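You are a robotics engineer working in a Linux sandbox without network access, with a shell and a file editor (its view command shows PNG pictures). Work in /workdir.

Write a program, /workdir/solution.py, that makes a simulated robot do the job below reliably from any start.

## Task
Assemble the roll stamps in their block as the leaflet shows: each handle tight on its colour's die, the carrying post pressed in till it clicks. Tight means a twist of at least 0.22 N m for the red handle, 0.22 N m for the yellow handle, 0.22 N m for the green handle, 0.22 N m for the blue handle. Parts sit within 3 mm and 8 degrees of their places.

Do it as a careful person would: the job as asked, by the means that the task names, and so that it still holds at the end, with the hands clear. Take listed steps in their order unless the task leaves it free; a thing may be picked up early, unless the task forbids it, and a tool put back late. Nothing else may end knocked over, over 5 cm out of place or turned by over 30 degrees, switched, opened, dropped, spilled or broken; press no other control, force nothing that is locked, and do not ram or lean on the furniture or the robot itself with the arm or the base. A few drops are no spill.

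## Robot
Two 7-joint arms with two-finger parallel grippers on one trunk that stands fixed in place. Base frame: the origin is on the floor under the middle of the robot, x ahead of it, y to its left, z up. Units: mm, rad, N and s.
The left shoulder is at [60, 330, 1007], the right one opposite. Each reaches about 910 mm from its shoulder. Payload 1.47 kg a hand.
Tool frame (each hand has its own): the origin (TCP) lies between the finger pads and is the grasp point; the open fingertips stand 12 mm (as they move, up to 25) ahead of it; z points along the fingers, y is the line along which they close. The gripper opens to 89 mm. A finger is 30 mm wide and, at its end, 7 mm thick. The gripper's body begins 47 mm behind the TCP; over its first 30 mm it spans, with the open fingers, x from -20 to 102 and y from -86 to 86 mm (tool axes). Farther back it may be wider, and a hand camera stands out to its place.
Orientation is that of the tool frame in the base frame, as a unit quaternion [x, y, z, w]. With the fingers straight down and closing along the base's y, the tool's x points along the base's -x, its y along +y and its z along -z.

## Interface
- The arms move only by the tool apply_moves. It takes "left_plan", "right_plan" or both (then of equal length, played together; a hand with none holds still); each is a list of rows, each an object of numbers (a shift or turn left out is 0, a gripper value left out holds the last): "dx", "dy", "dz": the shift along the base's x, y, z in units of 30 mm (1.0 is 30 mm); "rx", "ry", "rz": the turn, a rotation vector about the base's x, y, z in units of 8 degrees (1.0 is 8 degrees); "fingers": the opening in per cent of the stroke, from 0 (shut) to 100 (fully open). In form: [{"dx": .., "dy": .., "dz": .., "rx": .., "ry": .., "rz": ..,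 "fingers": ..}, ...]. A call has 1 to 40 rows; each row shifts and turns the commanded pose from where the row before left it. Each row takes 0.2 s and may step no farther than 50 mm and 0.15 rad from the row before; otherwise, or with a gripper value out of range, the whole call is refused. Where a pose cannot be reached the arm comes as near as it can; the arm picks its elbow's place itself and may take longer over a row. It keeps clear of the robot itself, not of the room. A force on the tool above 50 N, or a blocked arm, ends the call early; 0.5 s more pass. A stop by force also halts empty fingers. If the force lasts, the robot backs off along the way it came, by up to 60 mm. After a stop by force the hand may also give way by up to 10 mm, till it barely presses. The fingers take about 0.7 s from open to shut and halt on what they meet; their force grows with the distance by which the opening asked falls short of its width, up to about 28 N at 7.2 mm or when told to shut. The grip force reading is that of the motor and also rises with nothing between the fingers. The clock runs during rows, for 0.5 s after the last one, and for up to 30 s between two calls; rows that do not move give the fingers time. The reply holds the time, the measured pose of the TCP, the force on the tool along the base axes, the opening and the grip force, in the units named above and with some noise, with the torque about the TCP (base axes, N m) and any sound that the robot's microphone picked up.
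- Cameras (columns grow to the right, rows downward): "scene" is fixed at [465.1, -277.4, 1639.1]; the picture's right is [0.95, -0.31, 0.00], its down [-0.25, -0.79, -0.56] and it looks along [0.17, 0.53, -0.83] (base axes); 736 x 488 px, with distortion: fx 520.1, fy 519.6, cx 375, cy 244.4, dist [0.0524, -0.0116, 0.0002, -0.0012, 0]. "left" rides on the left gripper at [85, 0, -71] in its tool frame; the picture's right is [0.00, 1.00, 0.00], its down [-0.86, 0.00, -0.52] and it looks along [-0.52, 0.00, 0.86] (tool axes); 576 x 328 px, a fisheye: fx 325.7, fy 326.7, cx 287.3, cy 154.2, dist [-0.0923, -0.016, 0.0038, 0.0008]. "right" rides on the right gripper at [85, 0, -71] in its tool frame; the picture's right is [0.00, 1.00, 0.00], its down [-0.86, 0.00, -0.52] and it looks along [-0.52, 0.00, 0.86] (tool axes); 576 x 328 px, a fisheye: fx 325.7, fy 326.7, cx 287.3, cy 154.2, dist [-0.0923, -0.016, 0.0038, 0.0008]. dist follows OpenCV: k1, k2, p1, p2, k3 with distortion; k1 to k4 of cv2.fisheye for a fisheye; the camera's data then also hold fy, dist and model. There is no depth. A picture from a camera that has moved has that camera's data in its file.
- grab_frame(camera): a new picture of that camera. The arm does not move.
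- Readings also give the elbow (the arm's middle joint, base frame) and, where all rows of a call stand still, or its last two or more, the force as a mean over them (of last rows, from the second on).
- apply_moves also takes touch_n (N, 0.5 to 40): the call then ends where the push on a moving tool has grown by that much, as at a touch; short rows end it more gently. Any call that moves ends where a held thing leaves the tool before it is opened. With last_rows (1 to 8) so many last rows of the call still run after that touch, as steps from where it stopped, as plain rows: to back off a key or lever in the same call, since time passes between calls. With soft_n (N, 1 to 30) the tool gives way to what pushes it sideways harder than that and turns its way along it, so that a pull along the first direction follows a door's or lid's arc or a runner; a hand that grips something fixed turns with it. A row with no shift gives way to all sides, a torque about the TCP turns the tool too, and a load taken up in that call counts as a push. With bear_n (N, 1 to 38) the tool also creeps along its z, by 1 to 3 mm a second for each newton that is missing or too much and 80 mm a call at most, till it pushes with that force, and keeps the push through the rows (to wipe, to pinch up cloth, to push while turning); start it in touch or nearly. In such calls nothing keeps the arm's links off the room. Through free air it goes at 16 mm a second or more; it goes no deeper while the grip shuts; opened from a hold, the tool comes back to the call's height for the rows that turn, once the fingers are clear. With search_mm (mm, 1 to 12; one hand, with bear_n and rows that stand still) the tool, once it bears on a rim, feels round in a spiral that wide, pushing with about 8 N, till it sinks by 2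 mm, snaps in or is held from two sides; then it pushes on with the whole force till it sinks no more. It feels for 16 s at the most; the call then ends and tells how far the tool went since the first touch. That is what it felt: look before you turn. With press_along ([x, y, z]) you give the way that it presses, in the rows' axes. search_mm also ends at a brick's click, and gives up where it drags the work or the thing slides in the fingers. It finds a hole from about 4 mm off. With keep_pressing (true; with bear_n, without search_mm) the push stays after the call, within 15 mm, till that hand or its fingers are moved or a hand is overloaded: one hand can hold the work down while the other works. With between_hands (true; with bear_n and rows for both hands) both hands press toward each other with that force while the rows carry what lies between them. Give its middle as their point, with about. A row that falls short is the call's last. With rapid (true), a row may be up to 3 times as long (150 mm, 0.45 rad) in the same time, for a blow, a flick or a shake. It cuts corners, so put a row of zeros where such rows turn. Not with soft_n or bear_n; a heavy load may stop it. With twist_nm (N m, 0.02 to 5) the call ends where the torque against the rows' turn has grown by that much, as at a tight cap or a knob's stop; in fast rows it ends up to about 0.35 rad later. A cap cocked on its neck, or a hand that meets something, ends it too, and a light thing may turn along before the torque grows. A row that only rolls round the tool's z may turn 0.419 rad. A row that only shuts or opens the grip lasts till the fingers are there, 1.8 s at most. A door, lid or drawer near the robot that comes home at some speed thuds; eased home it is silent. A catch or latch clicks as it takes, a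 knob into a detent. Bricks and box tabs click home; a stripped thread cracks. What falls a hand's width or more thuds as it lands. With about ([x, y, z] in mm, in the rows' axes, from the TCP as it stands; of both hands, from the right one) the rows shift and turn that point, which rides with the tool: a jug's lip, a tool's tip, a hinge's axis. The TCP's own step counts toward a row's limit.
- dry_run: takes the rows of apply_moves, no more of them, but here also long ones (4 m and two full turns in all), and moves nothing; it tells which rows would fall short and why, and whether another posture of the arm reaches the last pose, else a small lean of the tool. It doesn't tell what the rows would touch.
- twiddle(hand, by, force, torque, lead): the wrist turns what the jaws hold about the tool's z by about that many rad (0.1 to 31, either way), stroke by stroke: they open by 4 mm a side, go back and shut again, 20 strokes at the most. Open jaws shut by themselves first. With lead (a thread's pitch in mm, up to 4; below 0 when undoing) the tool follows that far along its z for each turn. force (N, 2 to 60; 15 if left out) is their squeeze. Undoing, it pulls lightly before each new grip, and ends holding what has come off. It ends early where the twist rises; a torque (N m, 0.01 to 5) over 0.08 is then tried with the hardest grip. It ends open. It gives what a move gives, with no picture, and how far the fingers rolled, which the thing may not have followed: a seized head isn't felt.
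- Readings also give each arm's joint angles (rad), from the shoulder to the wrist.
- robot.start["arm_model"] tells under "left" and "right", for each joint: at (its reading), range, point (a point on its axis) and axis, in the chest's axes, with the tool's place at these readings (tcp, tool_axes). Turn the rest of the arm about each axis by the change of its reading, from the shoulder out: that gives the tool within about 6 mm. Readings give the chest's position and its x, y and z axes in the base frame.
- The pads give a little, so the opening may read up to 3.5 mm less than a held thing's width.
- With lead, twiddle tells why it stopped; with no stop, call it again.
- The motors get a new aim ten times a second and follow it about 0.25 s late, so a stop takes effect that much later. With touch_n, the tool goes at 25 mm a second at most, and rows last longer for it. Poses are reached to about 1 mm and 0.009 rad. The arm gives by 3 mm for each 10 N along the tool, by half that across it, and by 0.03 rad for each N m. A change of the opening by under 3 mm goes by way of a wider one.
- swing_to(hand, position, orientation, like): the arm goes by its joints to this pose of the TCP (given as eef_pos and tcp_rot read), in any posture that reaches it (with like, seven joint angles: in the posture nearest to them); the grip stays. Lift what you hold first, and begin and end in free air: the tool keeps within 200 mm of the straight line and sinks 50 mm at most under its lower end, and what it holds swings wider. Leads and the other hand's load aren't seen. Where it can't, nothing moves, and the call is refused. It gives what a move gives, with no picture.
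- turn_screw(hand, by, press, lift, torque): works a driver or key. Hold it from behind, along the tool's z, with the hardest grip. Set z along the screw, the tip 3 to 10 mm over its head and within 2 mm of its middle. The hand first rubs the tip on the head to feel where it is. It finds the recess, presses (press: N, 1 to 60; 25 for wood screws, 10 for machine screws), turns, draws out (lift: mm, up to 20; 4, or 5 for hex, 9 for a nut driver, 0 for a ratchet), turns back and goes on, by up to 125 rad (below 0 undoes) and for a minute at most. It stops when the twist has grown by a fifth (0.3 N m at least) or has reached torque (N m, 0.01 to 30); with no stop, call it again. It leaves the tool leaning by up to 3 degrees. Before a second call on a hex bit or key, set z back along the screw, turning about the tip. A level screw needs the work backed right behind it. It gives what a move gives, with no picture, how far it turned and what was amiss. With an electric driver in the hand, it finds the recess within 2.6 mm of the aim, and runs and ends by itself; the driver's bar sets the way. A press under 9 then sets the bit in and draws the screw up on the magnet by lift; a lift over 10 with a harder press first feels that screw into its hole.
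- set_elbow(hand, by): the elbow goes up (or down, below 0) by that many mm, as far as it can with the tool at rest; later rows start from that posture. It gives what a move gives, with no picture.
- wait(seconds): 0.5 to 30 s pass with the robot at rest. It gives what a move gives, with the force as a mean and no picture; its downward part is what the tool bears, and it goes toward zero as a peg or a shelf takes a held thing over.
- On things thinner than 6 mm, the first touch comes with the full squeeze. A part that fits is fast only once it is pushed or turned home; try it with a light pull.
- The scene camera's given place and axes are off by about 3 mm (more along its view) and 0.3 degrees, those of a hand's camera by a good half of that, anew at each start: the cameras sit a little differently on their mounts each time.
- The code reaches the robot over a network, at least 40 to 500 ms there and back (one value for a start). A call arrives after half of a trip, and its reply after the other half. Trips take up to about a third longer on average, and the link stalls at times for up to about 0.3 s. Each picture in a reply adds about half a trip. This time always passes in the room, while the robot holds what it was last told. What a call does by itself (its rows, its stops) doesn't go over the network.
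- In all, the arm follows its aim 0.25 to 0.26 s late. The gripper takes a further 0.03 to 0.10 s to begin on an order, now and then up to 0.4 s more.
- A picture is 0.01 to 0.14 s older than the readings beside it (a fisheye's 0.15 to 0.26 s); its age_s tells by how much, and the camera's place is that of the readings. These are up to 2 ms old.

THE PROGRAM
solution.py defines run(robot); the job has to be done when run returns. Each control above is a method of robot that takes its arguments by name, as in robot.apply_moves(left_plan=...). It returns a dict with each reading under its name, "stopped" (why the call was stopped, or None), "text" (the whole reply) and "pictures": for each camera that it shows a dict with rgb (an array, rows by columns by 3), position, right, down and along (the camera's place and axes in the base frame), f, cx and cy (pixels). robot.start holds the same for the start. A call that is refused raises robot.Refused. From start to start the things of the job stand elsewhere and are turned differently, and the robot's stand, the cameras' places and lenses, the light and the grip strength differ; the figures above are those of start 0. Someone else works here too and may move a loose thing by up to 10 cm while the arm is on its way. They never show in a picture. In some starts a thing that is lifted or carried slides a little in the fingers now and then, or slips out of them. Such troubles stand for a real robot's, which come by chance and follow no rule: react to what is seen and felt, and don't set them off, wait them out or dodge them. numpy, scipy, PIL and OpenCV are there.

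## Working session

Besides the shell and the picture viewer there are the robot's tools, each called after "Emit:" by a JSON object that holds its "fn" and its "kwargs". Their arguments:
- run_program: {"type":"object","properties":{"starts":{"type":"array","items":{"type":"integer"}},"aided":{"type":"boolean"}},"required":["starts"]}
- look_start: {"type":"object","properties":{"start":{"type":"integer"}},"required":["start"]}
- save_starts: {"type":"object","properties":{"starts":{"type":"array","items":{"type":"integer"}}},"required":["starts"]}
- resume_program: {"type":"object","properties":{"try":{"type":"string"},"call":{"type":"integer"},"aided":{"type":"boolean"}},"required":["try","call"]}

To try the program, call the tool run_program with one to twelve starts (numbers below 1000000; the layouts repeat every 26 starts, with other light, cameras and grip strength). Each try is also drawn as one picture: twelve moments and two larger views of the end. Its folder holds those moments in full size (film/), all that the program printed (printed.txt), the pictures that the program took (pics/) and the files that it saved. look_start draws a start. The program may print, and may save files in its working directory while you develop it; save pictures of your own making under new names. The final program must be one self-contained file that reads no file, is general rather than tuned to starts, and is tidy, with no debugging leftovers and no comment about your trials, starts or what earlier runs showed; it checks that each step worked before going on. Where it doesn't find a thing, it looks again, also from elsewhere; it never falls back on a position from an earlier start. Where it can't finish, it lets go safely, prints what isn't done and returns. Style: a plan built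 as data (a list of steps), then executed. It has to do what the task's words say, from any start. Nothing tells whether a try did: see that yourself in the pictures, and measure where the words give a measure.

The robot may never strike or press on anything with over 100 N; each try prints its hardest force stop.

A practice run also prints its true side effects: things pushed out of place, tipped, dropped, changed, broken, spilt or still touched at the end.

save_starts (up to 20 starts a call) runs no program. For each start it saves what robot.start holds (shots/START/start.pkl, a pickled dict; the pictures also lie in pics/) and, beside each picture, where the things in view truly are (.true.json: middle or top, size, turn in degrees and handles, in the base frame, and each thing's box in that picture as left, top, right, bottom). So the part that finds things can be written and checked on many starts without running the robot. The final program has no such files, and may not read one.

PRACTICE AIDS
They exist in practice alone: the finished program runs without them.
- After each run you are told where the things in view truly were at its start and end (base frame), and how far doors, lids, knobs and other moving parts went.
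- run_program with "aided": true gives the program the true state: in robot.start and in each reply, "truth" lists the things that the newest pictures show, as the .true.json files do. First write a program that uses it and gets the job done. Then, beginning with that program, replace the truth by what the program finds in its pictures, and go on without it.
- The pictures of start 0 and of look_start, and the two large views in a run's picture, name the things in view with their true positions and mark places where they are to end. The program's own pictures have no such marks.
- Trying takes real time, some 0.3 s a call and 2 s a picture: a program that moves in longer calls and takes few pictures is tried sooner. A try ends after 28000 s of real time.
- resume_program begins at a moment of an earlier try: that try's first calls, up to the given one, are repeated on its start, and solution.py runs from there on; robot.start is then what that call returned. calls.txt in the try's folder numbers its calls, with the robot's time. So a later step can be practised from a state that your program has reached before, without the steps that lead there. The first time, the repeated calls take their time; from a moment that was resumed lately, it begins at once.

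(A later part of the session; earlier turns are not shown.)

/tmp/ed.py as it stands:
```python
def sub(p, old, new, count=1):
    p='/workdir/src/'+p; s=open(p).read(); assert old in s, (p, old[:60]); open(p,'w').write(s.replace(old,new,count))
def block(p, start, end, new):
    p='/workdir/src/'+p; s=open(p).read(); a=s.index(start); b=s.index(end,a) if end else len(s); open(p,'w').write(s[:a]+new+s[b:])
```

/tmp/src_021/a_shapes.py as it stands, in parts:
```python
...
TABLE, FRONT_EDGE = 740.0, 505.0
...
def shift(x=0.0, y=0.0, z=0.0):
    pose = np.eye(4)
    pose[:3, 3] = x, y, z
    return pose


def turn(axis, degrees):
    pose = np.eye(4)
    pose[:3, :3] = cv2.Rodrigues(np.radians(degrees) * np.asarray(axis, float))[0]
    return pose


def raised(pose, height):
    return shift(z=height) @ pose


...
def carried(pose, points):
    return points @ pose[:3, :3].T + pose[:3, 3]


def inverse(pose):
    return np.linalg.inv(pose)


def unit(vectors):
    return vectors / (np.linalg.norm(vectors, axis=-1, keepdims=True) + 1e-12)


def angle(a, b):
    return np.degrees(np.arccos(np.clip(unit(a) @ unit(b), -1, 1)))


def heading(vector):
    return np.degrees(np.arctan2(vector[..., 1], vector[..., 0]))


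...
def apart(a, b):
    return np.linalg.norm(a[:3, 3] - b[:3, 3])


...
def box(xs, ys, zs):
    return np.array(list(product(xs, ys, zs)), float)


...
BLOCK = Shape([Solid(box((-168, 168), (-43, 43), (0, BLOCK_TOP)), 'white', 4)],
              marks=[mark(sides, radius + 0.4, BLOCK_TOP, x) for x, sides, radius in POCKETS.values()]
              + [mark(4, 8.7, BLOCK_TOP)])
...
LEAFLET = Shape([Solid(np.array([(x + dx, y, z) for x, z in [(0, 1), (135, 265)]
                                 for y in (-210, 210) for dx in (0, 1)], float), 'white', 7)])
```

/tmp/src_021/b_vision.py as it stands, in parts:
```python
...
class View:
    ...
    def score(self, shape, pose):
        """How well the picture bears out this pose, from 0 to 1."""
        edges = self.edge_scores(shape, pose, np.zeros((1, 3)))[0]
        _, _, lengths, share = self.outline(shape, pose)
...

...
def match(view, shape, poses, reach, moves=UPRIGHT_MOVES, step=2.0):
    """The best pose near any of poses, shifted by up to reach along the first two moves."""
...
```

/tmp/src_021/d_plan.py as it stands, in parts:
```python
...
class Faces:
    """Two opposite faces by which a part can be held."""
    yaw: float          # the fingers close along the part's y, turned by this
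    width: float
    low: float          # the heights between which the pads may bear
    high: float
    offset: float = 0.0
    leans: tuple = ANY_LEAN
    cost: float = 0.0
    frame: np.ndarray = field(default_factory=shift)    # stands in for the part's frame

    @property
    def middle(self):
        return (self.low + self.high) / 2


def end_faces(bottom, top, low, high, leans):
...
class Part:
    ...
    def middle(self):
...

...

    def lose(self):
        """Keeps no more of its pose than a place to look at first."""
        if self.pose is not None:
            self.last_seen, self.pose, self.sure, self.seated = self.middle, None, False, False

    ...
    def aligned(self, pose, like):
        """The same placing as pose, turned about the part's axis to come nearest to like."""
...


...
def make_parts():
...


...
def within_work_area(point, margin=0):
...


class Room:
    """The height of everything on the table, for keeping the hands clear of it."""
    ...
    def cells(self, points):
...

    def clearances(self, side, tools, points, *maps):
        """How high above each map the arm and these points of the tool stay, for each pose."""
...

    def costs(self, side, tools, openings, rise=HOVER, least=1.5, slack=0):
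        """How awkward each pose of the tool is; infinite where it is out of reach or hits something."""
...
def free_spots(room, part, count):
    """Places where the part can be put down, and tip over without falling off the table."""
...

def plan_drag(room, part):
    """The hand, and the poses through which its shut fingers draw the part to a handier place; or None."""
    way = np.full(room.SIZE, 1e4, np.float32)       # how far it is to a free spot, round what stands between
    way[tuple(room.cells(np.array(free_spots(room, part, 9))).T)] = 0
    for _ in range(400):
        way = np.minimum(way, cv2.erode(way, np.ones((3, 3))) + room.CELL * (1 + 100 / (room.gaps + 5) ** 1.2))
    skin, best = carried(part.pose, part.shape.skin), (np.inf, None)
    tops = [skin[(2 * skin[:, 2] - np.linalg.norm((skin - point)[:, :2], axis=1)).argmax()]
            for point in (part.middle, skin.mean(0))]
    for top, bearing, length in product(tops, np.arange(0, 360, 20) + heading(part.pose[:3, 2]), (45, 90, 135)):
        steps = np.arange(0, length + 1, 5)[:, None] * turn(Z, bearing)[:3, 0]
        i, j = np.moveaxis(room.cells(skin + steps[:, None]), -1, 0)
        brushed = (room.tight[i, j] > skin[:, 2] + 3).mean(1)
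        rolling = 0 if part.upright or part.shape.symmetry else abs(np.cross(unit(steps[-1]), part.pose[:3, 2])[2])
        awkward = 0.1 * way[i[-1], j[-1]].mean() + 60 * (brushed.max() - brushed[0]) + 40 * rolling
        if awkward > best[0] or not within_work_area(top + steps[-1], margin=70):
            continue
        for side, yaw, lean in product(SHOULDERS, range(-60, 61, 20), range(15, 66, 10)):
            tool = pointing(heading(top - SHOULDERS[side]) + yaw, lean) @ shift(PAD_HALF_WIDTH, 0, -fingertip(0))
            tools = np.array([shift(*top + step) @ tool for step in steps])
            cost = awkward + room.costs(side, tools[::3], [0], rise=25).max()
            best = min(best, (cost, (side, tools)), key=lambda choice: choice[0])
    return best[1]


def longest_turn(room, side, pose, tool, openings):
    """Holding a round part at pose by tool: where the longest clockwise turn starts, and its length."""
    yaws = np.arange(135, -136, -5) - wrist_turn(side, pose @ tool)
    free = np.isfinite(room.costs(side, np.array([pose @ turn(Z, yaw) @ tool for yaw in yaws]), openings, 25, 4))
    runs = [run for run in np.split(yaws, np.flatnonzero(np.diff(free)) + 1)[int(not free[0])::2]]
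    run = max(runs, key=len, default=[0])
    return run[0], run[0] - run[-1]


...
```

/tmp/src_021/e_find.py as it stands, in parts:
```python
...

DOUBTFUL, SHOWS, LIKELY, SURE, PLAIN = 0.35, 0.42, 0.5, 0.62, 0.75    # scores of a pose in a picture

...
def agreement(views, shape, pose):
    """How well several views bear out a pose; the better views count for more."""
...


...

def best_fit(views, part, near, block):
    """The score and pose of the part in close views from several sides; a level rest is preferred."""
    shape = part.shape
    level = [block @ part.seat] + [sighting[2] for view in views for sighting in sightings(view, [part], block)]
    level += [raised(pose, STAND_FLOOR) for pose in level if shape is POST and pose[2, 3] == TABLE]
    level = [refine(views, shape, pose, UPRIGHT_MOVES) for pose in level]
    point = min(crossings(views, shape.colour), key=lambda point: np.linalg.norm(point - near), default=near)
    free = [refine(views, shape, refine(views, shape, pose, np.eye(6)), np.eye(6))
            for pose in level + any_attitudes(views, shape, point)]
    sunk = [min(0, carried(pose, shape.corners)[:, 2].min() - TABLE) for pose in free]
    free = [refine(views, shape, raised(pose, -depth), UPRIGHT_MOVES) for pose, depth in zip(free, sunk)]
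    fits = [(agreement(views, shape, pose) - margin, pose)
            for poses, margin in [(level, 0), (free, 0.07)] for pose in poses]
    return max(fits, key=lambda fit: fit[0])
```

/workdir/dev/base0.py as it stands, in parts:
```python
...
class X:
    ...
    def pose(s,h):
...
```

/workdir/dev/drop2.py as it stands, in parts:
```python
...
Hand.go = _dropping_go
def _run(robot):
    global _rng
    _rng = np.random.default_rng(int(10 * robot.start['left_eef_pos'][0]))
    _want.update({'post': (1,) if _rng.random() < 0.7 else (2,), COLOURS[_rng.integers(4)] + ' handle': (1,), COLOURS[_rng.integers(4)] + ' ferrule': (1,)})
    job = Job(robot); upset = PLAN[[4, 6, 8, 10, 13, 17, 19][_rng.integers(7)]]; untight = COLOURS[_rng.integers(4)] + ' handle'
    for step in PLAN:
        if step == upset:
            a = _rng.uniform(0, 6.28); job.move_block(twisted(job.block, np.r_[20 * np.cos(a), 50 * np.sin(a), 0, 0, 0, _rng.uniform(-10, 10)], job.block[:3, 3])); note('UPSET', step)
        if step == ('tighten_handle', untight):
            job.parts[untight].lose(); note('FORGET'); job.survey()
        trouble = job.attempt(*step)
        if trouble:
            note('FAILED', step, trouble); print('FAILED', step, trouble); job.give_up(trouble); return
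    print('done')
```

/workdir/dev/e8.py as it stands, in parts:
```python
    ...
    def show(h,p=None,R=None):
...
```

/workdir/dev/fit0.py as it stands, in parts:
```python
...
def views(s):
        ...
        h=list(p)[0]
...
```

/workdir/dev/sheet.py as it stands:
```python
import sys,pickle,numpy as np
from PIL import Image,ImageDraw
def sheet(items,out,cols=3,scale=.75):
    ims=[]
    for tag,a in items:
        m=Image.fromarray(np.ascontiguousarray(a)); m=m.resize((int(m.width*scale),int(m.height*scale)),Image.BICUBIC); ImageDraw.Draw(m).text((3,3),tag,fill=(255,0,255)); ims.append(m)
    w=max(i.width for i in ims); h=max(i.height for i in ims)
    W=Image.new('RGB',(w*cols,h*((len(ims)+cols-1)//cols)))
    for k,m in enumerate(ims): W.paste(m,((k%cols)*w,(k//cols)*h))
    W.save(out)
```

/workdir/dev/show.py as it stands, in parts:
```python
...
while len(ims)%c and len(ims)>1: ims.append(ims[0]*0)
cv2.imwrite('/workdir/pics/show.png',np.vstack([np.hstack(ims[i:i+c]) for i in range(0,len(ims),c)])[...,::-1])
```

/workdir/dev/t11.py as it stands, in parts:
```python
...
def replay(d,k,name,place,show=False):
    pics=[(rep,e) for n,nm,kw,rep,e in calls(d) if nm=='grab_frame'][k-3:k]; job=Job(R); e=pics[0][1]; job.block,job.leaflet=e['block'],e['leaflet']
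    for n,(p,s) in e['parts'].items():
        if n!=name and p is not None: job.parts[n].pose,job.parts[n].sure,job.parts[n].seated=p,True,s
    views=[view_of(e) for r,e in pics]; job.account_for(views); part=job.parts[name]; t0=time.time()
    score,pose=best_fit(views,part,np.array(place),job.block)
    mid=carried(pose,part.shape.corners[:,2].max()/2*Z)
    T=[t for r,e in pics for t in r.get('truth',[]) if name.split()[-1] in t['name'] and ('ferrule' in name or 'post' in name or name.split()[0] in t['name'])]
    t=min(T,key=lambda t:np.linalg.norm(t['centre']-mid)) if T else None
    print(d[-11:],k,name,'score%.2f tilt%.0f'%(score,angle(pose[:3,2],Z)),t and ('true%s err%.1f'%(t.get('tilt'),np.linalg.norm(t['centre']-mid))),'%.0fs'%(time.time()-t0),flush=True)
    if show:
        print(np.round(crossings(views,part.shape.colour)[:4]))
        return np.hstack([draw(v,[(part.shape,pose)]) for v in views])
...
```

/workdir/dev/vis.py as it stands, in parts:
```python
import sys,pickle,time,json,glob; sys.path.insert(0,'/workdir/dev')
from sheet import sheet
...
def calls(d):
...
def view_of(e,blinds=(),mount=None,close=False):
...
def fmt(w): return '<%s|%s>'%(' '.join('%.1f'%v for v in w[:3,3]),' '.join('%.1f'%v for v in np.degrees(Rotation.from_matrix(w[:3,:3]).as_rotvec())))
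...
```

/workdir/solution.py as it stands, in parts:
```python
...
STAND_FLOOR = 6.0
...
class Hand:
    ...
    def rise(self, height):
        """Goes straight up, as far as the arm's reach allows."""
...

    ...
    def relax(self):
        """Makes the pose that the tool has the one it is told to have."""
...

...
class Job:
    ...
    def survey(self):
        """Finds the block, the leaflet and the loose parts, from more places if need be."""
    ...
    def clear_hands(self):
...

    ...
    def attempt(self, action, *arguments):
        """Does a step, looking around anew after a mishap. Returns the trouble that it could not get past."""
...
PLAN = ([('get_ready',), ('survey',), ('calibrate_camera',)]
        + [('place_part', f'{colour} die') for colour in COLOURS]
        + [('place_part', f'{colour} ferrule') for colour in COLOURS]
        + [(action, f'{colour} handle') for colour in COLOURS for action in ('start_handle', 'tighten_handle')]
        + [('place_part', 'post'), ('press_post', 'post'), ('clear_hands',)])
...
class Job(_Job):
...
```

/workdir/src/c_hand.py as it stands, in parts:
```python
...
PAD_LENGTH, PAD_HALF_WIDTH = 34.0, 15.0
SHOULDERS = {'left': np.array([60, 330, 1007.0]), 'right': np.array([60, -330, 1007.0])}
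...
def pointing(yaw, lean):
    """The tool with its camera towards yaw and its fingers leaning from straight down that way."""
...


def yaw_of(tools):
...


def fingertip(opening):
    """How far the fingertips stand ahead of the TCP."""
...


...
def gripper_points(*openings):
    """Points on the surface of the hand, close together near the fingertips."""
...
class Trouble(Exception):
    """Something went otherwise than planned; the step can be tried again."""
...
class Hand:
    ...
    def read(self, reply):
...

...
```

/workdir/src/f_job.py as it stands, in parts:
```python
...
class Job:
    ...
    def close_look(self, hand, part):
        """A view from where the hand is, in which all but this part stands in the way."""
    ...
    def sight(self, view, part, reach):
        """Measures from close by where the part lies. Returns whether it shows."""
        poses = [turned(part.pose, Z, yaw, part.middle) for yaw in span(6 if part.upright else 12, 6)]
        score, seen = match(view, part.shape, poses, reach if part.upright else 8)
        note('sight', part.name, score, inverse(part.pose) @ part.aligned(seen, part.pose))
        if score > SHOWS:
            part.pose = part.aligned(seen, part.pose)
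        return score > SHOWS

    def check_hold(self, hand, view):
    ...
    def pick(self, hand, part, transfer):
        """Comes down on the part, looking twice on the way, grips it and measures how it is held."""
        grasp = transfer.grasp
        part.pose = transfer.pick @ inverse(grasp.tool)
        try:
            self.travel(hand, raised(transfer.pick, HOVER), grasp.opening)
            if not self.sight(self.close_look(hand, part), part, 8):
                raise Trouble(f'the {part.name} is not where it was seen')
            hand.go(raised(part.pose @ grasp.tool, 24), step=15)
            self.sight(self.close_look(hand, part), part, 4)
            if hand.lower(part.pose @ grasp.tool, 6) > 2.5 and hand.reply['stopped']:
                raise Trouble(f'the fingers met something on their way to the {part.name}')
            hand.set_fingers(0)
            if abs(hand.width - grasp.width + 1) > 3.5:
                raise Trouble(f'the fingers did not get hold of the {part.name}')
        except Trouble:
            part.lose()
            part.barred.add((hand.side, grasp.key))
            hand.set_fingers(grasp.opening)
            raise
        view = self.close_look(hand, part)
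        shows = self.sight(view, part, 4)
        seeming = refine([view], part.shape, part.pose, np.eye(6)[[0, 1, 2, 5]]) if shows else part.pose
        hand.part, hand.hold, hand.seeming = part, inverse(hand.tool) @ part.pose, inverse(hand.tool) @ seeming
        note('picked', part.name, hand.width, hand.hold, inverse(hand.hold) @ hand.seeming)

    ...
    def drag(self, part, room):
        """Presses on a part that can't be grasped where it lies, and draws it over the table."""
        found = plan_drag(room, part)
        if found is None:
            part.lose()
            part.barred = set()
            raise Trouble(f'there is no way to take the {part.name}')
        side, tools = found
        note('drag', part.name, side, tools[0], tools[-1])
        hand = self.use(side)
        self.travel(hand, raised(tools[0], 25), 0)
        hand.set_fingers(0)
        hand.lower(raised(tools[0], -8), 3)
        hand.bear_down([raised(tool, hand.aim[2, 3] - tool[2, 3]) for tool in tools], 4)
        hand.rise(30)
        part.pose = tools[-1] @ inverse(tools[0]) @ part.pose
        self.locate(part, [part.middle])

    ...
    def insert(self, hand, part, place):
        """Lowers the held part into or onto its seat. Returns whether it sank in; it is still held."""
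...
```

```bash
cd /workdir && cat > /tmp/q.py <<'E'
import glob,re,collections
D=collections.defaultdict(list)
for f in sorted(glob.glob('/workdir/runs/0[12][0-9]_*/log.txt')):
    if not re.search(r'/0(19|20|21)_',f): continue
    L=open(f).read().split('\n')
    for i,l in enumerate(L):
        if ' plan ' in l:
            S=[]
            for m in L[i+1:i+8]:
                if ' sight ' in m: S.append(float(re.search(r' (\d\.\d\d) <',m)[1]))
                elif 'reply' in m: continue
                else: end=m; break
            name=re.search(r'plan (.*?) (left|right)',l)[1]
            if len(S)>1:
                D[name.split()[-1]].append(S[1])
                if S[1]<0.5: print(f[14:25],l[:70],S,end[:70])
for k,v in D.items(): print(k,len(v),sorted(v)[:8])
E
python3 /tmp/q.py
```

```text
019_start19 76 150s p29 plan yellow die left [0 44.97 0] seat <596.2 506.3 777.8|1 [0.77, 0.0] 81 156s p31 TROUBLE the yellow die is not where it was seen
019_start19 445 812s p160 plan blue ferrule left [0 25 -10] seat <664.3 133.1 769. [0.6, 0.49, 0.16] 453 828s p163 TROUBLE the blue ferrule is not where it was seen
019_start20 71 156s p27 plan red die left [0 52.46 100] tip <752.5 508.7 778.6|-14 [0.49, 0.45] 76 178s p29 TROUBLE the red die is not where it was seen
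019_start20 110 246s p41 plan red die left [180 52.46 90] rest <751.8 513.5 778.8| [0.52, 0.49, 0.35] 118 275s p44 TROUBLE the red die is not where it was seen
019_start21 111 271s p37 plan red die left [0 52.46 100] tip <577.0 329.3 776.1|11 [0.63, 0.46] 116 300s p39 TROUBLE the red die is not where it was seen
019_start21 186 485s p64 plan red die left [180 52.46 -130] rest <645.7 86.0 774.2 [0.71, 0.4] 191 521s p66 TROUBLE the red die is not where it was seen
019_start21 616 1428s p208 plan yellow handle left [0 34 10] seat <606.8 -46.8 799 [0.8, 0.0] 621 1435s p210 TROUBLE the yellow handle is not where it was seen
019_start22 93 228s p32 plan red die right [0 52.46 -140] rest <644.5 -0.4 774.3|- [0.67, 0.24] 100 271s p34 TROUBLE the red die is not where it was seen
019_start22 139 366s p47 plan red die right [0 52.46 -140] rest <644.5 -0.4 774.3| [0.68, 0.26] 148 414s p49 TROUBLE the red die is not where it was seen
019_start22 183 506s p62 plan red die right [0 52.46 -140] rest <644.5 -0.4 774.3| [0.7, 0.22] 192 553s p64 TROUBLE the red die is not where it was seen
019_start22 463 1139s p154 plan red ferrule left [0 25 -5] seat <630.9 281.3 768.1 [0.56, 0.41] 468 1151s p156 TROUBLE the red ferrule is not where it was seen
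019_start22 492 1196s p165 plan red ferrule left [0 25 -10] seat <632.6 281.9 769. [0.52, 0.2] 497 1211s p167 TROUBLE the red ferrule is not where it was seen
019_start23 474 979s p174 plan red ferrule left [0 25 -5] seat <660.4 277.6 768.1| [0.52, 0.33] 479 990s p176 TROUBLE the red ferrule is not where it was seen
019_start23 503 1028s p185 plan red ferrule left [0 25 -10] seat <662.5 277.7 769. [0.49, 0.18] 508 1040s p187 TROUBLE the red ferrule is not where it was seen
020_start22 105 215s p37 plan yellow ferrule left [0 25 0] seat <615.3 284.5 766.9 [0.85, 0.06] 112 227s p39 TROUBLE the fingers did not get hold of the yellow ferrul
021_start10 44 105s p17 plan yellow die left [0 44.97 0] seat <590.6 545.4 777.8|1 [0.75, 0.06] 51 117s p19 TROUBLE the fingers did not get hold of the yellow die
021_start10 126 251s p43 plan green ferrule left [0 25 5] seat <573.1 97.6 768.1|1 [0.88, 0.04] 133 264s p45 TROUBLE the fingers did not get hold of the green ferrule
021_start10 28 78s p12 plan red die left [180 52.46 5] seat <688.3 458.3 777.9|-17 [0.74, 0.06] 34 92s p14 TROUBLE the fingers met something on their way to the red d
die 164 [0.0, 0.06, 0.06, 0.22, 0.24, 0.26, 0.4, 0.45]
ferrule 141 [0.04, 0.06, 0.18, 0.2, 0.33, 0.41, 0.49, 0.54]
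handle 160 [0.0, 0.63, 0.67, 0.69, 0.69, 0.7, 0.7, 0.71]
post 53 [0.53, 0.6, 0.62, 0.63, 0.65, 0.66, 0.67, 0.68]
```

```bash
cd /workdir && cat dev/ed.py && cat > dev/t22.py <<'E'
exec(open('/workdir/dev/vis.py').read())
import re
# t22.py runs... : replays every logged locate, compares with the truth
P={p.name:p for p in make_parts()}
for d in sys.argv[1:]:
    C=calls(d); pics=[(n,rep,e) for n,nm,kw,rep,e in C if nm=='grab_frame']
    for l in open(d+'/log.txt'):
        m=re.match(r'\d+ \S+ p(\d+) locate (.*) \[(.*)\] (left|right) (\d) (\S+) <(.*)\|(.*)>',l)
        if not m or float(m[6])<0.3: continue
        k,name,near,cnt=int(m[1]),m[2],np.array(m[3].split(),float),int(m[5]); part=P[name]; shape=part.shape
        sel=pics[k-cnt:k]; e=sel[-1][2]; block=e['block']; views=[view_of(p[2]) for p in sel]
        known=[(s,block) for s in BLOCK.solids]+[(s,e['leaflet']) for s in LEAFLET.solids]+[(s,p) for n,(p,_) in e['parts'].items() if p is not None and n!=name for s in P[n].shape.solids]
        for v in views: v.known=known
        s,p=best_fit(views,part,near,block)
        old=shift(*np.array(m[7].split(),float))@turn(np.array(m[8].split(),float),1)
        c=lambda p: carried(p,np.array([0,0,np.ptp(shape.corners[:,2])/2]))
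        key=lambda t: name.split()[-1] in t['name'] and ('ferrule' in name or 'post' in name or name.split()[0] in t['name']) and 'centre' in t
        t=min([t for q in sel for t in q[1].get('truth',[]) if key(t)],key=lambda t:np.linalg.norm(t['centre']-c(p)),default=None)
        err=lambda p: (np.linalg.norm(t['centre']-c(p)),angle(p[:3,2],Z)) if t else (-1,-1)
        changed=apart(old,p)>2 or abs(s-float(m[6]))>0.03
        print(d[5:],'p%d'%k,name,'true tilt',t and t.get('tilt',0),'old %s e%.1f t%.0f'%(m[6],*err(old)),'new %.2f e%.1f t%.0f'%(s,*err(p)),'*'*changed,flush=True)
E
python3 - <<'E'
import sys; sys.path.insert(0,'/workdir/dev')
import re
p='/workdir/src/e_find.py'; s=open(p).read()
s=s.replace('''def best_fit(views, part, near, block):
    """The score and pose of the part in close views from several sides; a level rest is preferred."""''','''def propped(shape, pose, solids):
    """Whether one of these (solid, pose) is so near that the shape may be leaning on it."""
    skins = (carried(inverse(place) @ pose, shape.skin) for _, place in solids)
    return any((skin @ solid.planes[:, :3].T + solid.planes[:, 3]).max(1).min() < 4
               for skin, (solid, _) in zip(skins, solids))


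def best_fit(views, part, near, block):
    """The score and pose of the part in close views from several sides. A level rest is preferred,
    above all where there is nothing to lean on."""''')
s=s.replace('''    fits = [(agreement(views, shape, pose) - margin, pose)
            for poses, margin in [(level, 0), (free, 0.07)] for pose in poses]
''','''    margins = [0] * len(level) + [0.07 if propped(shape, pose, views[0].known) else 0.17 for pose in free]
    fits = [(agreement(views, shape, pose) - margin, pose) for pose, margin in zip(level + free, margins)]
''')
s=s.replace('''DOUBTFUL, SHOWS, LIKELY, SURE, PLAIN = 0.35, 0.42, 0.5, 0.62, 0.75    # scores of a pose in a picture''',
'''GONE, DOUBTFUL, SHOWS, LIKELY, SURE, PLAIN = 0.13, 0.35, 0.42, 0.5, 0.62, 0.75    # scores of a pose in a picture''')
open(p,'w').write(s)
p='/workdir/src/f_job.py'; s=open(p).read()
s=s.replace('''"""Measures from close by where the part lies. Returns whether it shows."""''','''"""Measures from close by where the part lies, if it shows. Returns the score."""''')
s=s.replace('''            part.pose = part.aligned(seen, part.pose)
        return score > SHOWS
''','''            part.pose = part.aligned(seen, part.pose)
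        return score
''')
s=s.replace('''            if not self.sight(self.close_look(hand, part), part, 8):
''','''            if self.sight(self.close_look(hand, part), part, 8) <= SHOWS:
''')
s=s.replace('''            self.sight(self.close_look(hand, part), part, 4)
            if hand.lower''','''            if self.sight(self.close_look(hand, part), part, 4) < GONE:
                raise Trouble(f'the {part.name} has been moved')
            if hand.lower''')
s=s.replace('''        shows = self.sight(view, part, 4)
''','''        shows = self.sight(view, part, 4) > SHOWS
''')
open(p,'w').write(s)
E
diff -r /tmp/src_021 src | grep -c '^[<>]'
export OMP_NUM_THREADS=1 OPENBLAS_NUM_THREADS=1
(timeout 570 python3 dev/t22.py runs/021_start109 runs/021_start110 runs/020_start{18,19,20,21,22,23,3} > /tmp/a.txt 2>&1 &
timeout 570 python3 dev/t22.py runs/019_start{18,19,20,21,22,23} > /tmp/b.txt 2>&1; wait); wc -l /tmp/a.txt /tmp/b.txt; grep -h '\*\|Error' /tmp/a.txt /tmp/b.txt
```

```text
def sub(p, old, new, count=1):
    p='/workdir/src/'+p; s=open(p).read(); assert old in s, (p, old[:60]); open(p,'w').write(s.replace(old,new,count))
def block(p, start, end, new):
    p='/workdir/src/'+p; s=open(p).read(); a=s.index(start); b=s.index(end,a) if end else len(s); open(p,'w').write(s[:a]+new+s[b:])
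27
  5 /tmp/a.txt
  5 /tmp/b.txt
 10 total
    print(d[5:],'p%d'%k,name,'true tilt',t and t.get('tilt',0),'old %s e%.1f t%.0f'%(m[6],*err(old)),'new %.2f e%.1f t%.0f'%(s,*err(p)),'*'*changed,flush=True)
TypeError: can't multiply sequence by non-int of type 'numpy.bool'
    print(d[5:],'p%d'%k,name,'true tilt',t and t.get('tilt',0),'old %s e%.1f t%.0f'%(m[6],*err(old)),'new %.2f e%.1f t%.0f'%(s,*err(p)),'*'*changed,flush=True)
TypeError: can't multiply sequence by non-int of type 'numpy.bool'
```

```bash
cd /workdir && sed -i "s/'\*'\*changed/'*'*bool(changed)/" dev/t22.py
export OMP_NUM_THREADS=1 OPENBLAS_NUM_THREADS=1
(timeout 570 python3 dev/t22.py runs/021_start109 runs/021_start110 runs/020_start{18,19,20,21,22,23,3} > /tmp/a.txt 2>&1 &
timeout 570 python3 dev/t22.py runs/019_start{18,19,20,21,22,23} > /tmp/b.txt 2>&1; wait); wc -l /tmp/a.txt /tmp/b.txt; grep -h '\*\|Error' /tmp/a.txt /tmp/b.txt
```

```text
  54 /tmp/a.txt
  55 /tmp/b.txt
 109 total
021_start109 p77 green handle true tilt 0 old 0.81 e6.0 t15 new 0.79 e1.2 t0 *
020_start20 p135 red handle true tilt 0 old 0.81 e3.9 t10 new 0.79 e0.8 t0 *
020_start21 p133 post true tilt 0 old 0.80 e1.0 t0 new 0.74 e1.0 t0 *
019_start20 p56 red die true tilt 80 old 0.57 e2.8 t90 new 0.60 e3.3 t80 *
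```

```bash
cd /workdir && python3 - <<'E'
import sys; sys.path.insert(0,'/workdir/dev')
from ed import *
block('d_plan.py','def plan_drag(','def longest_turn(','''def drag_starts(part, ahead):
    """(point, aside, cost) for fingertips that press with a corner on the part's top, which holds well
    only on a level face, or that come down on the table behind the part to push it ahead."""
    skin = carried(part.pose, part.shape.skin)
    centre = skin.mean(0)
    behind = centre + (TABLE + 2 - centre[2]) * Z + ((skin - centre) @ ahead).min() * ahead
    tops = [skin[(2 * skin[:, 2] - np.linalg.norm((skin - point)[:, :2], axis=1)).argmax()]
            for point in (part.middle, centre)]
    return ([(top, PAD_HALF_WIDTH, 0 if part.upright else 12) for top in tops]
            + [(behind - gap * ahead, 0, gap / 10) for gap in (14, 24, 36) if not part.upright])


def plan_drag(room, room_with_part, part):
    """The hand, and the poses through which its shut fingers take the part to a handier place; or None."""
    way = np.full(room.SIZE, 1e4, np.float32)       # how far it is to a free spot, round what stands between
    way[tuple(room.cells(np.array(free_spots(room, part, 9))).T)] = 0
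    for _ in range(400):
        way = np.minimum(way, cv2.erode(way, np.ones((3, 3))) + room.CELL * (1 + 100 / (room.gaps + 5) ** 1.2))
    skin, moves = carried(part.pose, part.shape.skin), []
    for bearing, length in product(np.arange(0, 360, 20) + heading(part.pose[:3, 2]), (45, 90, 135)):
        ahead = turn(Z, bearing)[:3, 0]
        steps = np.arange(0, length + 1, 5)[:, None] * ahead
        i, j = np.moveaxis(room.cells(skin + steps[:, None]), -1, 0)
        brushed = (room.tight[i, j] > skin[:, 2] + 3).mean(1)
        rolling = 0 if part.upright or part.shape.symmetry else abs(np.cross(ahead, part.pose[:3, 2])[2])
        awkward = 0.1 * way[i[-1], j[-1]].mean() + 60 * (brushed.max() - brushed[0]) + 40 * rolling
        if within_work_area(part.middle + steps[-1], margin=80):
            moves += [(awkward + cost, point + steps, aside) for point, aside, cost in drag_starts(part, ahead)]
    best = np.inf, None
    for awkward, points, aside in sorted(moves, key=lambda move: move[0]):
        if awkward > best[0]:
            break
        for side, yaw, lean in product(SHOULDERS, range(-60, 61, 20), range(15, 66, 10)):
            tool = pointing(heading(points[0] - SHOULDERS[side]) + yaw, lean) @ shift(aside, 0, -fingertip(0))
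            tool = raised(tool, (PAD_HALF_WIDTH - aside) * np.sin(np.radians(lean)))
            tools = np.array([shift(*point) @ tool for point in points])
            if np.isfinite(room_with_part.costs(side, tools[:1], [0], rise=25, least=-3)[0]):
                cost = awkward + room.costs(side, tools[::3], [0], rise=25).max()
                best = min(best, (cost, (side, tools)), key=lambda choice: choice[0])
    return best[1]


''')
sub('f_job.py','found = plan_drag(room, part)','found = plan_drag(room, self.room(), part)')
sub('f_job.py','"""Presses on a part that can\'t be grasped where it lies, and draws it over the table."""','"""Draws or pushes a part that can\'t be grasped where it lies over the table."""')
E
cat > dev/t23.py <<'E'
exec(open('/workdir/dev/vis.py').read())
import re
# t23.py runs.. : replans every logged drag; draws them from above into pics/show.png
ims=[]
for d in sys.argv[1:]:
    C=calls(d); pics=[(n,rep,e) for n,nm,kw,rep,e in C if nm=='grab_frame']; L=open(d+'/log.txt').read().split('\n'); done=set()
    for i,l in enumerate(L):
        m=re.match(r'\d+ \S+ p(\d+) drag (.*) (left|right) ',l)
        if not m or m[2] in done: continue
        name=m[2]; done.add(name)
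        q=next((re.search(r'<(.*)\|(.*)>',x) for x in L[i::-1] if re.search('(locate|assigned) '+name,x)),None)
        e=pics[int(m[1])-1][2]; P={p.name:p for p in make_parts()}; part=P[name]
        part.pose=shift(*np.array(q[1].split(),float))@turn(np.array(q[2].split(),float),1)
        known=[(s,e['block']) for s in BLOCK.solids]+[(s,e['leaflet']) for s in LEAFLET.solids]+[(s,p) for n,(p,_) in e['parts'].items() if p is not None and n!=name for s in P[n].shape.solids]
        room,full=Room(known),Room(known+[(s,part.pose) for s in part.shape.solids]); t0=time.time()
        r=plan_drag(room,full,part)
        im=cv2.cvtColor(np.clip((full.tight-TABLE)*3+60*(full.tight>TABLE),0,255).astype(np.uint8),cv2.COLOR_GRAY2RGB)
        for c in room.cells(carried(part.pose,part.shape.skin)): im[c[0],c[1]]=(0,255,0)
        if r:
            side,tools=r; tips=np.array([carried(t,fingertip(0)*Z) for t in tools])
            for c in room.cells(carried(tools[0],box((-15,0,15),(-7,7),fingertip(0)-np.arange(0,30,3)))): im[c[0],c[1]]=(255,255,0)
            for c in room.cells(tips): im[c[0],c[1]]=(255,0,255)
            print(d[5:],name,'tilt%.0f'%angle(part.pose[:3,2],Z),part.middle.round(),side,'lean%.0f yaw%.0f'%(angle(tools[0][:3,2],-Z),yaw_of(tools[0])),tips[0].round(),(tips[-1]-tips[0]).round(),'%.0fs'%(time.time()-t0))
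        else: print(d[5:],name,'NONE')
        c=room.cells(part.middle); im=np.pad(im,((90,90),(90,90),(0,0)))[c[0]:c[0]+180,c[1]:c[1]+180][::-1,::-1]
        im=cv2.resize(np.ascontiguousarray(im),None,fx=2,fy=2,interpolation=cv2.INTER_NEAREST); cv2.putText(im,d[-2:]+' '+name,(3,14),0,.5,(255,0,255)); ims.append(im)
while len(ims)%5: ims.append(ims[0]*0)
cv2.imwrite('/workdir/pics/show.png',np.vstack([np.hstack(ims[i:i+5]) for i in range(0,len(ims),5)])[...,::-1])
E
OMP_NUM_THREADS=1 python3 dev/t23.py $(grep -l " drag " runs/*/log.txt | xargs -n1 dirname)
```

```text
019_start18 red ferrule tilt0 [726. 269. 777.] left lean35 yaw55 [731. 281. 791.] [-103.   87.    0.] 1s
019_start18 green handle tilt84 [681. -24. 758.] right lean45 yaw-29 [682.  42. 753.] [ -1. -90.   0.] 1s
019_start18 blue handle tilt84 [799. -15. 758.] left lean35 yaw-5 [811. -14. 784.] [-135.    3.    0.] 2s
019_start19 red ferrule tilt0 [691. 259. 745.] left lean55 yaw-66 [692. 253. 762.] [-85.  31.   0.] 4s
019_start19 red handle tilt84 [655. -58. 758.] right lean35 yaw-36 [617. -83. 751.] [38. 25.  0.] 2s
019_start21 red die tilt136 [912. 409. 764.] left lean45 yaw22 [918. 366. 753.] [-19. 134.   0.] 6s
019_start21 green die tilt90 [798. 271. 765.] left lean25 yaw-5 [812. 270. 797.] [  4. 135.   0.] 3s
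019_start21 green handle tilt84 [705.  25. 758.] left lean45 yaw-85 [703.  15. 786.] [ -51. -125.    0.] 3s
019_start21 blue handle tilt84 [ 766. -111.  758.] right lean15 yaw57 [775. -96. 779.] [-128.   42.    0.] 2s
019_start22 yellow ferrule tilt0 [669. 153. 745.] right lean65 yaw-21 [673. 152. 764.] [-85. -31.   0.] 4s
019_start23 red ferrule tilt0 [668. 280. 745.] left lean55 yaw-65 [670. 273. 762.] [-68. 117.   0.] 3s
020_start20 red handle tilt84 [ 776. -146.  758.] right lean25 yaw34 [ 778. -145.  780.] [-62. -66.   0.] 2s
021_start109 green handle tilt84 [834. 247. 758.] left lean25 yaw-6 [845. 245. 781.] [-10. 135.   0.] 1s
```

View /workdir/pics/show.png

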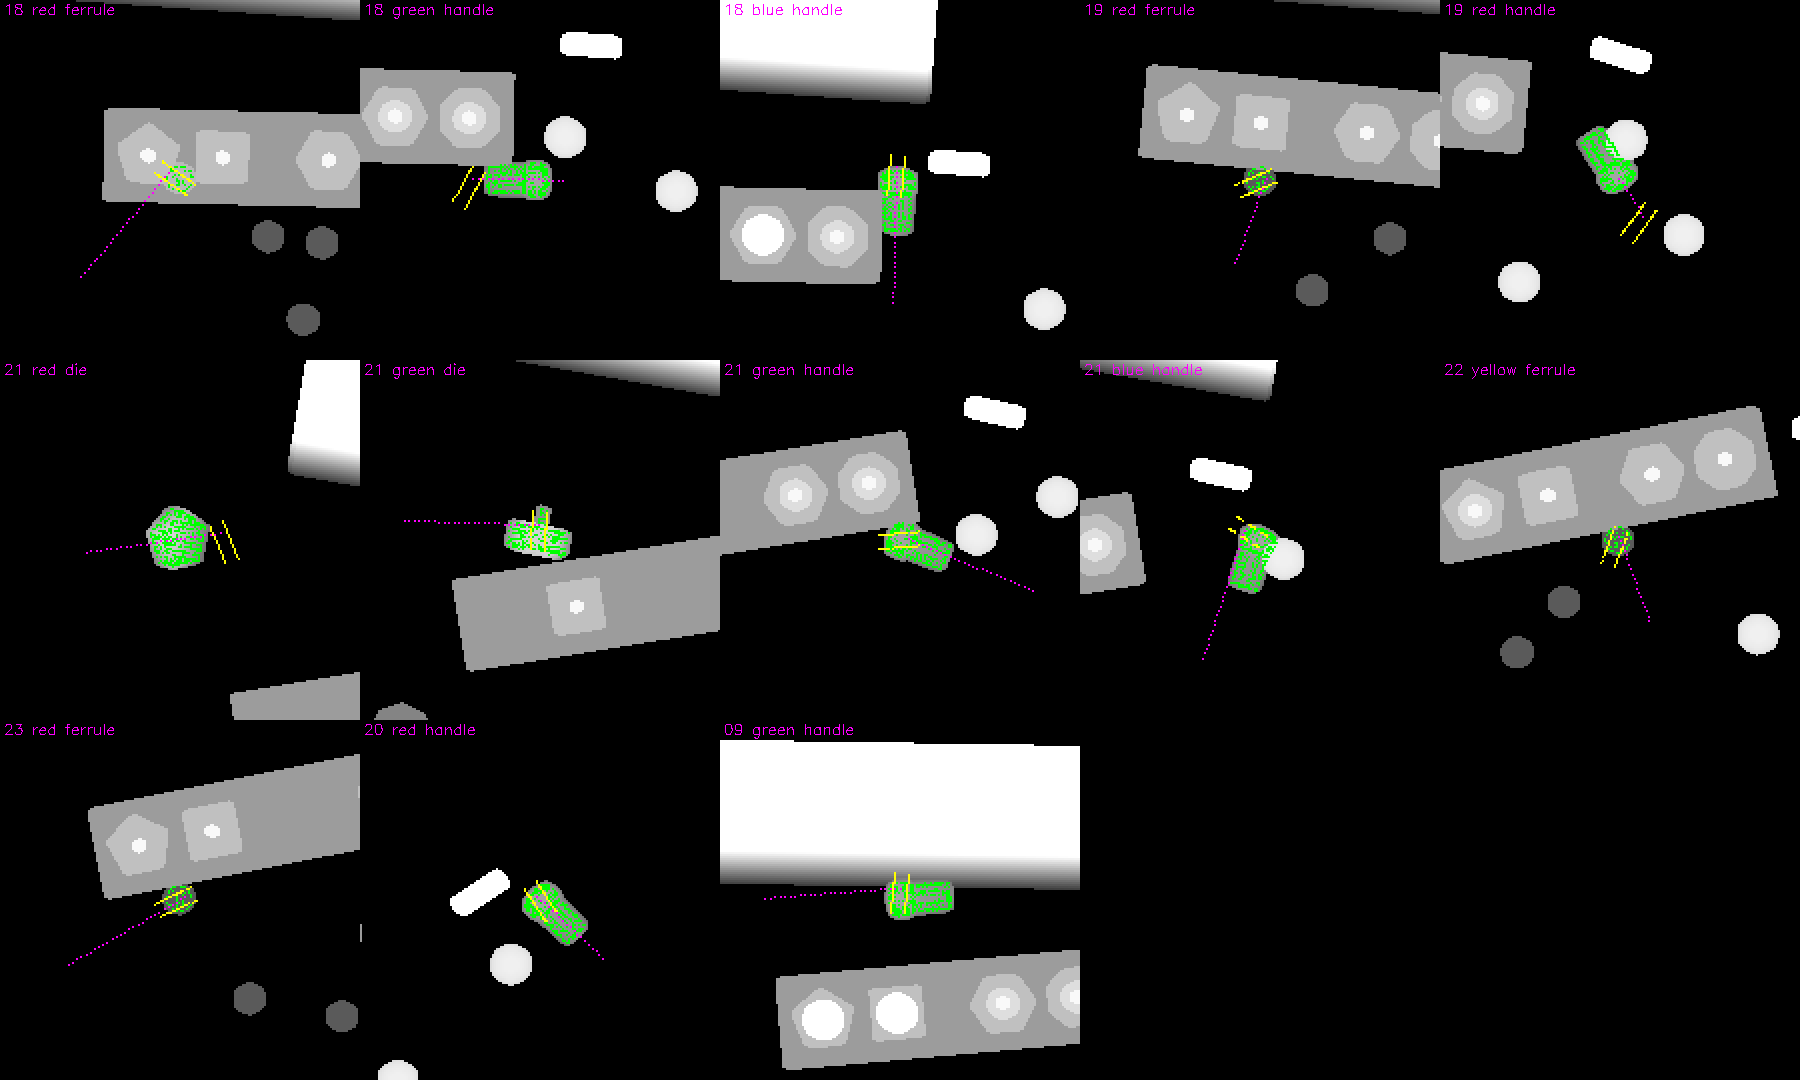

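```bash
cd /workdir && cat > /tmp/q.py <<'E'
exec(open('/workdir/dev/vis.py').read())
C=calls('/workdir/runs/021_start109'); pics=[(n,rep,e) for n,nm,kw,rep,e in C if nm=='grab_frame']
e=pics[91][2]; P={p.name:p for p in make_parts()}; name='green handle'; part=P[name]
part.pose=shift(837.4,196.4,752.8)@turn(np.array([-67.9,62.8,75.4]),1)
known=[(s,e['block']) for s in BLOCK.solids]+[(s,e['leaflet']) for s in LEAFLET.solids]+[(s,p) for n,(p,_) in e['parts'].items() if p is not None and n!=name for s in P[n].shape.solids]
room,full=Room(known),Room(known+[(s,part.pose) for s in part.shape.solids])
print(fmt(e['leaflet']))
for sgn in (1,-1):
  ahead=unit(part.pose[:3,2]*[1,1,0])*sgn; steps=np.arange(0,136,5)[:,None]*ahead
  for point,aside,cost in drag_starts(part,ahead)[2:4]:
    print(sgn,point.round())
    for yaw,lean in product((-20,0,20),(15,25,35)):
        tool = pointing(heading(point - SHOULDERS['left']) + yaw, lean) @ shift(aside, 0, -fingertip(0))
        tool = raised(tool, (PAD_HALF_WIDTH - aside) * np.sin(np.radians(lean)))
        tools = np.array([shift(*p) @ tool for p in point+steps])
        print('  ',yaw,lean,full.clearances('left',tools[:1],gripper_points(0),full.tight)[0].round(1),room.clearances('left',tools[::6],gripper_points(0),room.tight)[0].round(1),room.costs('left',tools[::6],[0],rise=25).round(1))
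E
python3 /tmp/q.py
```

```text
<850.1 237.7 740.0|0.0 0.0 -1.0>
1 [839. 181. 742.]
   -20 15 [-26.8] [-26.8 -21.9 -17.  -12.1  -7.3] [inf inf inf inf inf]
   -20 25 [-23.2] [ -3.6 -12.1   2.    0.9   2. ] [inf inf 2.8 inf 1.2]
   -20 35 [-28.7] [-28.7 -50.5 -34.4 -41.2 -21. ] [inf inf inf inf inf]
   0 15 [-37.6] [-37.6 -32.7 -27.8 -19.  -14.1] [inf inf inf inf inf]
   0 25 [-19.8] [ -3.4 -12.2 -26.8   1.2 -14. ] [inf inf inf inf inf]
   0 35 [-11.6] [  2.  -50.3 -55.5 -38.6 -53.7] [3.3 inf inf inf inf]
   20 15 [-37.6] [-37.6 -32.7 -27.8 -19.  -14.1] [inf inf inf inf inf]
   20 25 [-3.8] [ -3.8   2.  -34.8 -25.    1.1] [inf 2.8 inf inf inf]
   20 35 [1.8] [  2.  -23.1 -55.2 -55.2 -41. ] [ 3. inf inf inf inf]
1 [839. 171. 742.]
   -20 15 [-27.1] [-27.1 -22.2 -17.4 -12.5  -7.6] [inf inf inf inf inf]
   -20 25 [-7.3] [-4.  -1.   2.   2.   1.6] [inf inf 2.8 2.7 2.7]
   -20 35 [-18.9] [-18.9 -43.1 -24.6 -34.8 -40.5] [inf inf inf inf inf]
   0 15 [-37.9] [-37.9 -33.1 -28.2 -23.3 -18.4] [inf inf inf inf inf]
   0 25 [-3.8] [ -3.8  -1.  -22.4 -12.5 -12.2] [inf inf inf inf inf]
   0 35 [-0.8] [  2.  -42.1 -53.8 -52.8 -43.6] [3.2 inf inf inf inf]
   20 15 [-37.9] [-37.9 -33.1 -28.2 -23.3 -18.4] [inf inf inf inf inf]
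   20 25 [-4.1] [ -4.1   0.8 -12.1 -26.5 -22.3] [inf inf inf inf inf]
   20 35 [2.] [  2.  -20.6 -52.3 -55.6 -53.7] [ 3. inf inf inf inf]
-1 [832. 270. 742.]
   -20 15 [-17.] [-15.7 -20.6 -25.5 -34.3 -39.2] [inf inf inf inf inf]
   -20 25 [-12.6] [  2.    2.  -12.6  -3.6  -8.5] [2.6 2.7 inf inf inf]
   -20 35 [-39.1] [-39.1 -25.  -43.6 -29.   -3.9] [inf inf inf inf inf]
   0 15 [-19.2] [-19.2 -24.1 -32.4 -37.3 -42.1] [inf inf inf inf inf]
   0 25 [-25.] [-25.  -26.5 -12.1   0.   -8.3] [inf inf inf inf inf]
   0 35 [-53.7] [-53.7 -55.2 -50.6  -0.4  -0.1] [inf inf inf inf inf]
   20 15 [-18.7] [-18.7 -23.6 -32.4 -37.3 -42.2] [inf inf inf inf inf]
   20 25 [-25.1] [-25.1   2.    1.1  -3.8  -8.7] [inf 2.7 inf inf inf]
   20 35 [-55.] [-55.  -39.4 -23.    2.   -0.2] [inf inf inf  3. inf]
-1 [831. 280. 742.]
   -20 15 [-15.4] [-15.4 -20.3 -25.2 -30.1 -38.9] [inf inf inf inf inf]
   -20 25 [0.3] [  0.3   2.  -21.7  -3.2  -8.1] [inf 2.7 inf inf inf]
   -20 35 [-41.8] [-41.8 -32.6 -54.2 -31.5  -5.7] [inf inf inf inf inf]
   0 15 [-18.3] [-18.3 -23.2 -28.6 -33.5 -38.3] [inf inf inf inf inf]
   0 25 [1.6] [  1.6 -26.3 -21.7   0.6  -4.6] [2.5 inf inf inf inf]
   0 35 [-40.5] [-40.5 -55.  -54.   -1.    2. ] [inf inf inf inf 3.2]
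   20 15 [-18.3] [-18.3 -23.2 -28.1 -33.  -37.9] [inf inf inf inf inf]
   20 25 [-25.] [-25.  -26.3   2.   -3.4  -8.3] [inf inf 2.8 inf inf]
   20 35 [-54.9] [-54.9 -54.6 -32.6   2.    0.1] [inf inf inf 2.9 inf]
```

```bash
cd /workdir && python3 - <<'E'
import sys; sys.path.insert(0,'/workdir/dev')
from ed import *
sub('d_plan.py','''    tops = [skin[(2 * skin[:, 2] - np.linalg.norm((skin - point)[:, :2], axis=1)).argmax()]
            for point in (part.middle, centre)]
''','''    tops = [skin[(2 * skin[:, 2] - np.linalg.norm((skin - point)[:, :2], axis=1)).argmax()]
            for point in ([centre - 15 * ahead] if part.rolls else [part.middle, centre])]
''')
sub('d_plan.py','''        rolling = 0 if part.upright or part.shape.symmetry else abs(np.cross(ahead, part.pose[:3, 2])[2])
''','''        rolling = part.rolls * abs(np.cross(ahead, part.pose[:3, 2])[2])
''')
sub('d_plan.py','''    def lose(self):''','''    @property
    def rolls(self):
        return not (self.upright or self.shape.symmetry)

    def lose(self):''')
E
OMP_NUM_THREADS=1 python3 dev/t23.py runs/021_start109 runs/020_start20 runs/019_start18 runs/019_start21
cat > dev/mkresume.py <<'E'
exec(open('/workdir/dev/vis.py').read())
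# mkresume.py run call 'action' 'name' [steps]: prints a hook (append to the debug build) that goes on from that grab_frame call
d,n0,action,name=sys.argv[1],int(sys.argv[2]),sys.argv[3],sys.argv[4]; steps=int(sys.argv[5]) if len(sys.argv)>5 else 99
e=[c for c in calls(d) if c[0]<=n0 and c[1]=='grab_frame' and c[2]['camera']=='left'][-1][4]
r=lambda p: None if p is None else np.round(p,6).tolist()
print('_S =',dict(block=r(e['block']),leaflet=r(e['leaflet']),mount=r(e['mount']),parts={k:(r(p),bool(s)) for k,(p,s) in e['parts'].items()}))
print(f'''
def _run(robot):
    robot.start = dict(robot.start, pictures={{s: robot.r.grab_frame(camera=s)['pictures'][s] for s in SHOULDERS}})
    job = Job(robot); A = lambda p: None if p is None else np.array(p)
    job.block, job.leaflet, job.main = A(_S['block']), A(_S['leaflet']), job.hands['left']
    job.main.mount, job.busy = A(_S['mount']), job.main
    for k, (p, s) in _S['parts'].items():
        part = job.parts[k]; part.pose, part.seated, part.sure = A(p), s, p is not None
    if not job.parts['post'].seated and job.parts['post'].sure: job.stand = raised(job.parts['post'].pose, -STAND_FLOOR)
    job.parts[{name!r}].lose()
    job.main.relax(); job.main.rise(40); job.survey()
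    first = PLAN.index(({action!r}, {name!r}))
    for step in PLAN[first:first + {steps}]:
        print(step, job.attempt(*step))
    job.clear_hands()
''')
E
cat dev/build.sh; dev/build.sh debug && python3 dev/mkresume.py runs/021_start109 308 start_handle 'green handle' 1 >> solution.py && python3 -c "import ast;ast.parse(open('/workdir/solution.py').read())"; sed -n 305,310p runs/021_start109/calls.txt | cut -c1-150
```

```text
021_start109 green handle tilt84 [834. 247. 758.] left lean35 yaw-48 [846. 205. 777.] [-10. 135.   0.] 2s
020_start20 red handle tilt84 [ 776. -146.  758.] right lean25 yaw35 [ 785. -138.  781.] [-62. -66.   0.] 2s
019_start18 red ferrule tilt0 [726. 269. 777.] left lean35 yaw55 [731. 281. 791.] [-103.   87.    0.] 1s
019_start18 green handle tilt84 [681. -24. 758.] right lean45 yaw-29 [682.  42. 753.] [ -1. -90.   0.] 1s
019_start18 blue handle tilt84 [799. -15. 758.] left lean35 yaw-5 [811. -14. 784.] [-135.    3.    0.] 2s
019_start21 red die tilt136 [912. 409. 764.] left lean45 yaw22 [918. 366. 753.] [-19. 134.   0.] 5s
019_start21 green die tilt90 [798. 271. 765.] left lean25 yaw-5 [812. 270. 797.] [  4. 135.   0.] 3s
019_start21 green handle tilt84 [705.  25. 758.] left lean45 yaw-85 [703.  15. 786.] [ -51. -125.    0.] 3s
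019_start21 blue handle tilt84 [ 766. -111.  758.] right lean15 yaw57 [775. -96. 779.] [-128.   42.    0.] 2s
#!/bin/bash
# build.sh -> final file without note() calls; build.sh debug -> with logging
cd /workdir
if [ "$1" = debug ]; then cat src/*.py dev/debug.py > solution.py
else cat src/*.py | python3 -c "
import sys,re
s=sys.stdin.read().replace('def note(*words):\n    pass\n\n\n','')
sys.stdout.write(re.sub(r'(?m)^ *note\(.*\n','',s))" > solution.py; fi
python3 -c "import ast;ast.parse(open('solution.py').read())"; wc -l solution.py
1732 solution.py
305 677.0 s swing_to
306 678.0 s apply_moves
307 679.4 s apply_moves
308 679.5 s grab_frame
309 680.4 s swing_to
310 681.8 s apply_moves
```

Emit:
{"fn": "resume_program", "kwargs": {"try": "021_start109", "call": 308, "aided": true}}

```text
start 109: the program ran to its end; ended at 834 s after 72 calls; force stops 0; side effects: none; picture: runs/022_start109/film.png
truly, at the start (base frame, mm): marble stamp block middle [724.0, 195.0, 756.0], turned -85.0 degrees; red kaiser die middle [676.0, 424.0, 761.0], turned -67.0 degrees; ferrule middle [541.0, 265.0, 745.0], turned -13.0 degrees; yellow cross die middle [693.0, 513.0, 761.0], turned -44.0 degrees; ferrule middle [626.0, 323.0, 745.0], turned -19.0 degrees; green star die middle [826.0, 523.0, 761.0], turned -62.0 degrees; ferrule middle [618.0, 136.0, 745.0], turned -19.0 degrees; blue flower die middle [554.0, 350.0, 761.0], turned -29.0 degrees; ferrule middle [539.0, 180.0, 745.0], turned 12.0 degrees; red handle middle [750.0, -196.0, 770.0], turned -27.0 degrees; yellow handle middle [553.0, 6.0, 770.0], turned -36.0 degrees; green handle middle [704.0, -24.0, 770.0], turned 3.0 degrees; blue handle middle [633.0, -148.0, 770.0], turned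 20.0 degrees; carrying post middle [860.0, -96.0, 808.0], turned -60.0 degrees; starter tin middle [629.0, -300.0, 749.0], turned -84.0 degrees; sea salt box middle [729.0, -300.0, 749.0], turned -94.0 degrees
truly, at the end (base frame, mm): marble stamp block middle [724.0, 195.0, 756.0], turned -85.0 degrees; red kaiser die middle [716.0, 322.0, 781.0], turned -87.0 degrees; ferrule middle [729.0, 142.0, 789.0], turned -20.0 degrees; yellow cross die middle [720.0, 248.0, 781.0], turned -86.0 degrees; ferrule middle [736.0, 68.0, 789.0], turned -43.0 degrees; green star die middle [729.0, 143.0, 781.0], turned -86.0 degrees; ferrule middle [714.0, 321.0, 789.0], turned -1.0 degrees; blue flower die middle [736.0, 69.0, 781.0], turned -85.0 degrees; ferrule middle [720.0, 247.0, 789.0], turned 15.0 degrees; red handle middle [713.0, 322.0, 824.0], turned 73.0 degrees; yellow handle middle [720.0, 248.0, 824.0], turned 43.0 degrees; green handle middle [729.0, 143.0, 828.0], turned 153.0 degrees; blue handle middle [633.0, -148.0, 770.0], turned 20.0 degrees; carrying post middle [860.0, -96.0, 808.0], turned -60.0 degrees; green mailer left front ear middle [566.0, -486.0, 741.0], turned to -0.0 degrees (shut 90.0, open 0.0); green mailer left wall top middle [650.0, -442.0, 741.0], turned to 0.0 degrees (shut 90.0, open 0.0)
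truly, parts that move: green mailer left front ear turns from 90 (shut) to 0 (open) degrees: -0 at the start, -0 to -0 on the way, -0 at the end; green mailer left wall top turns from 90 (shut) to 0 (open) degrees: 0 at the start, 0 to 0 on the way, 0 at the end
('start_handle', 'green handle') None
```

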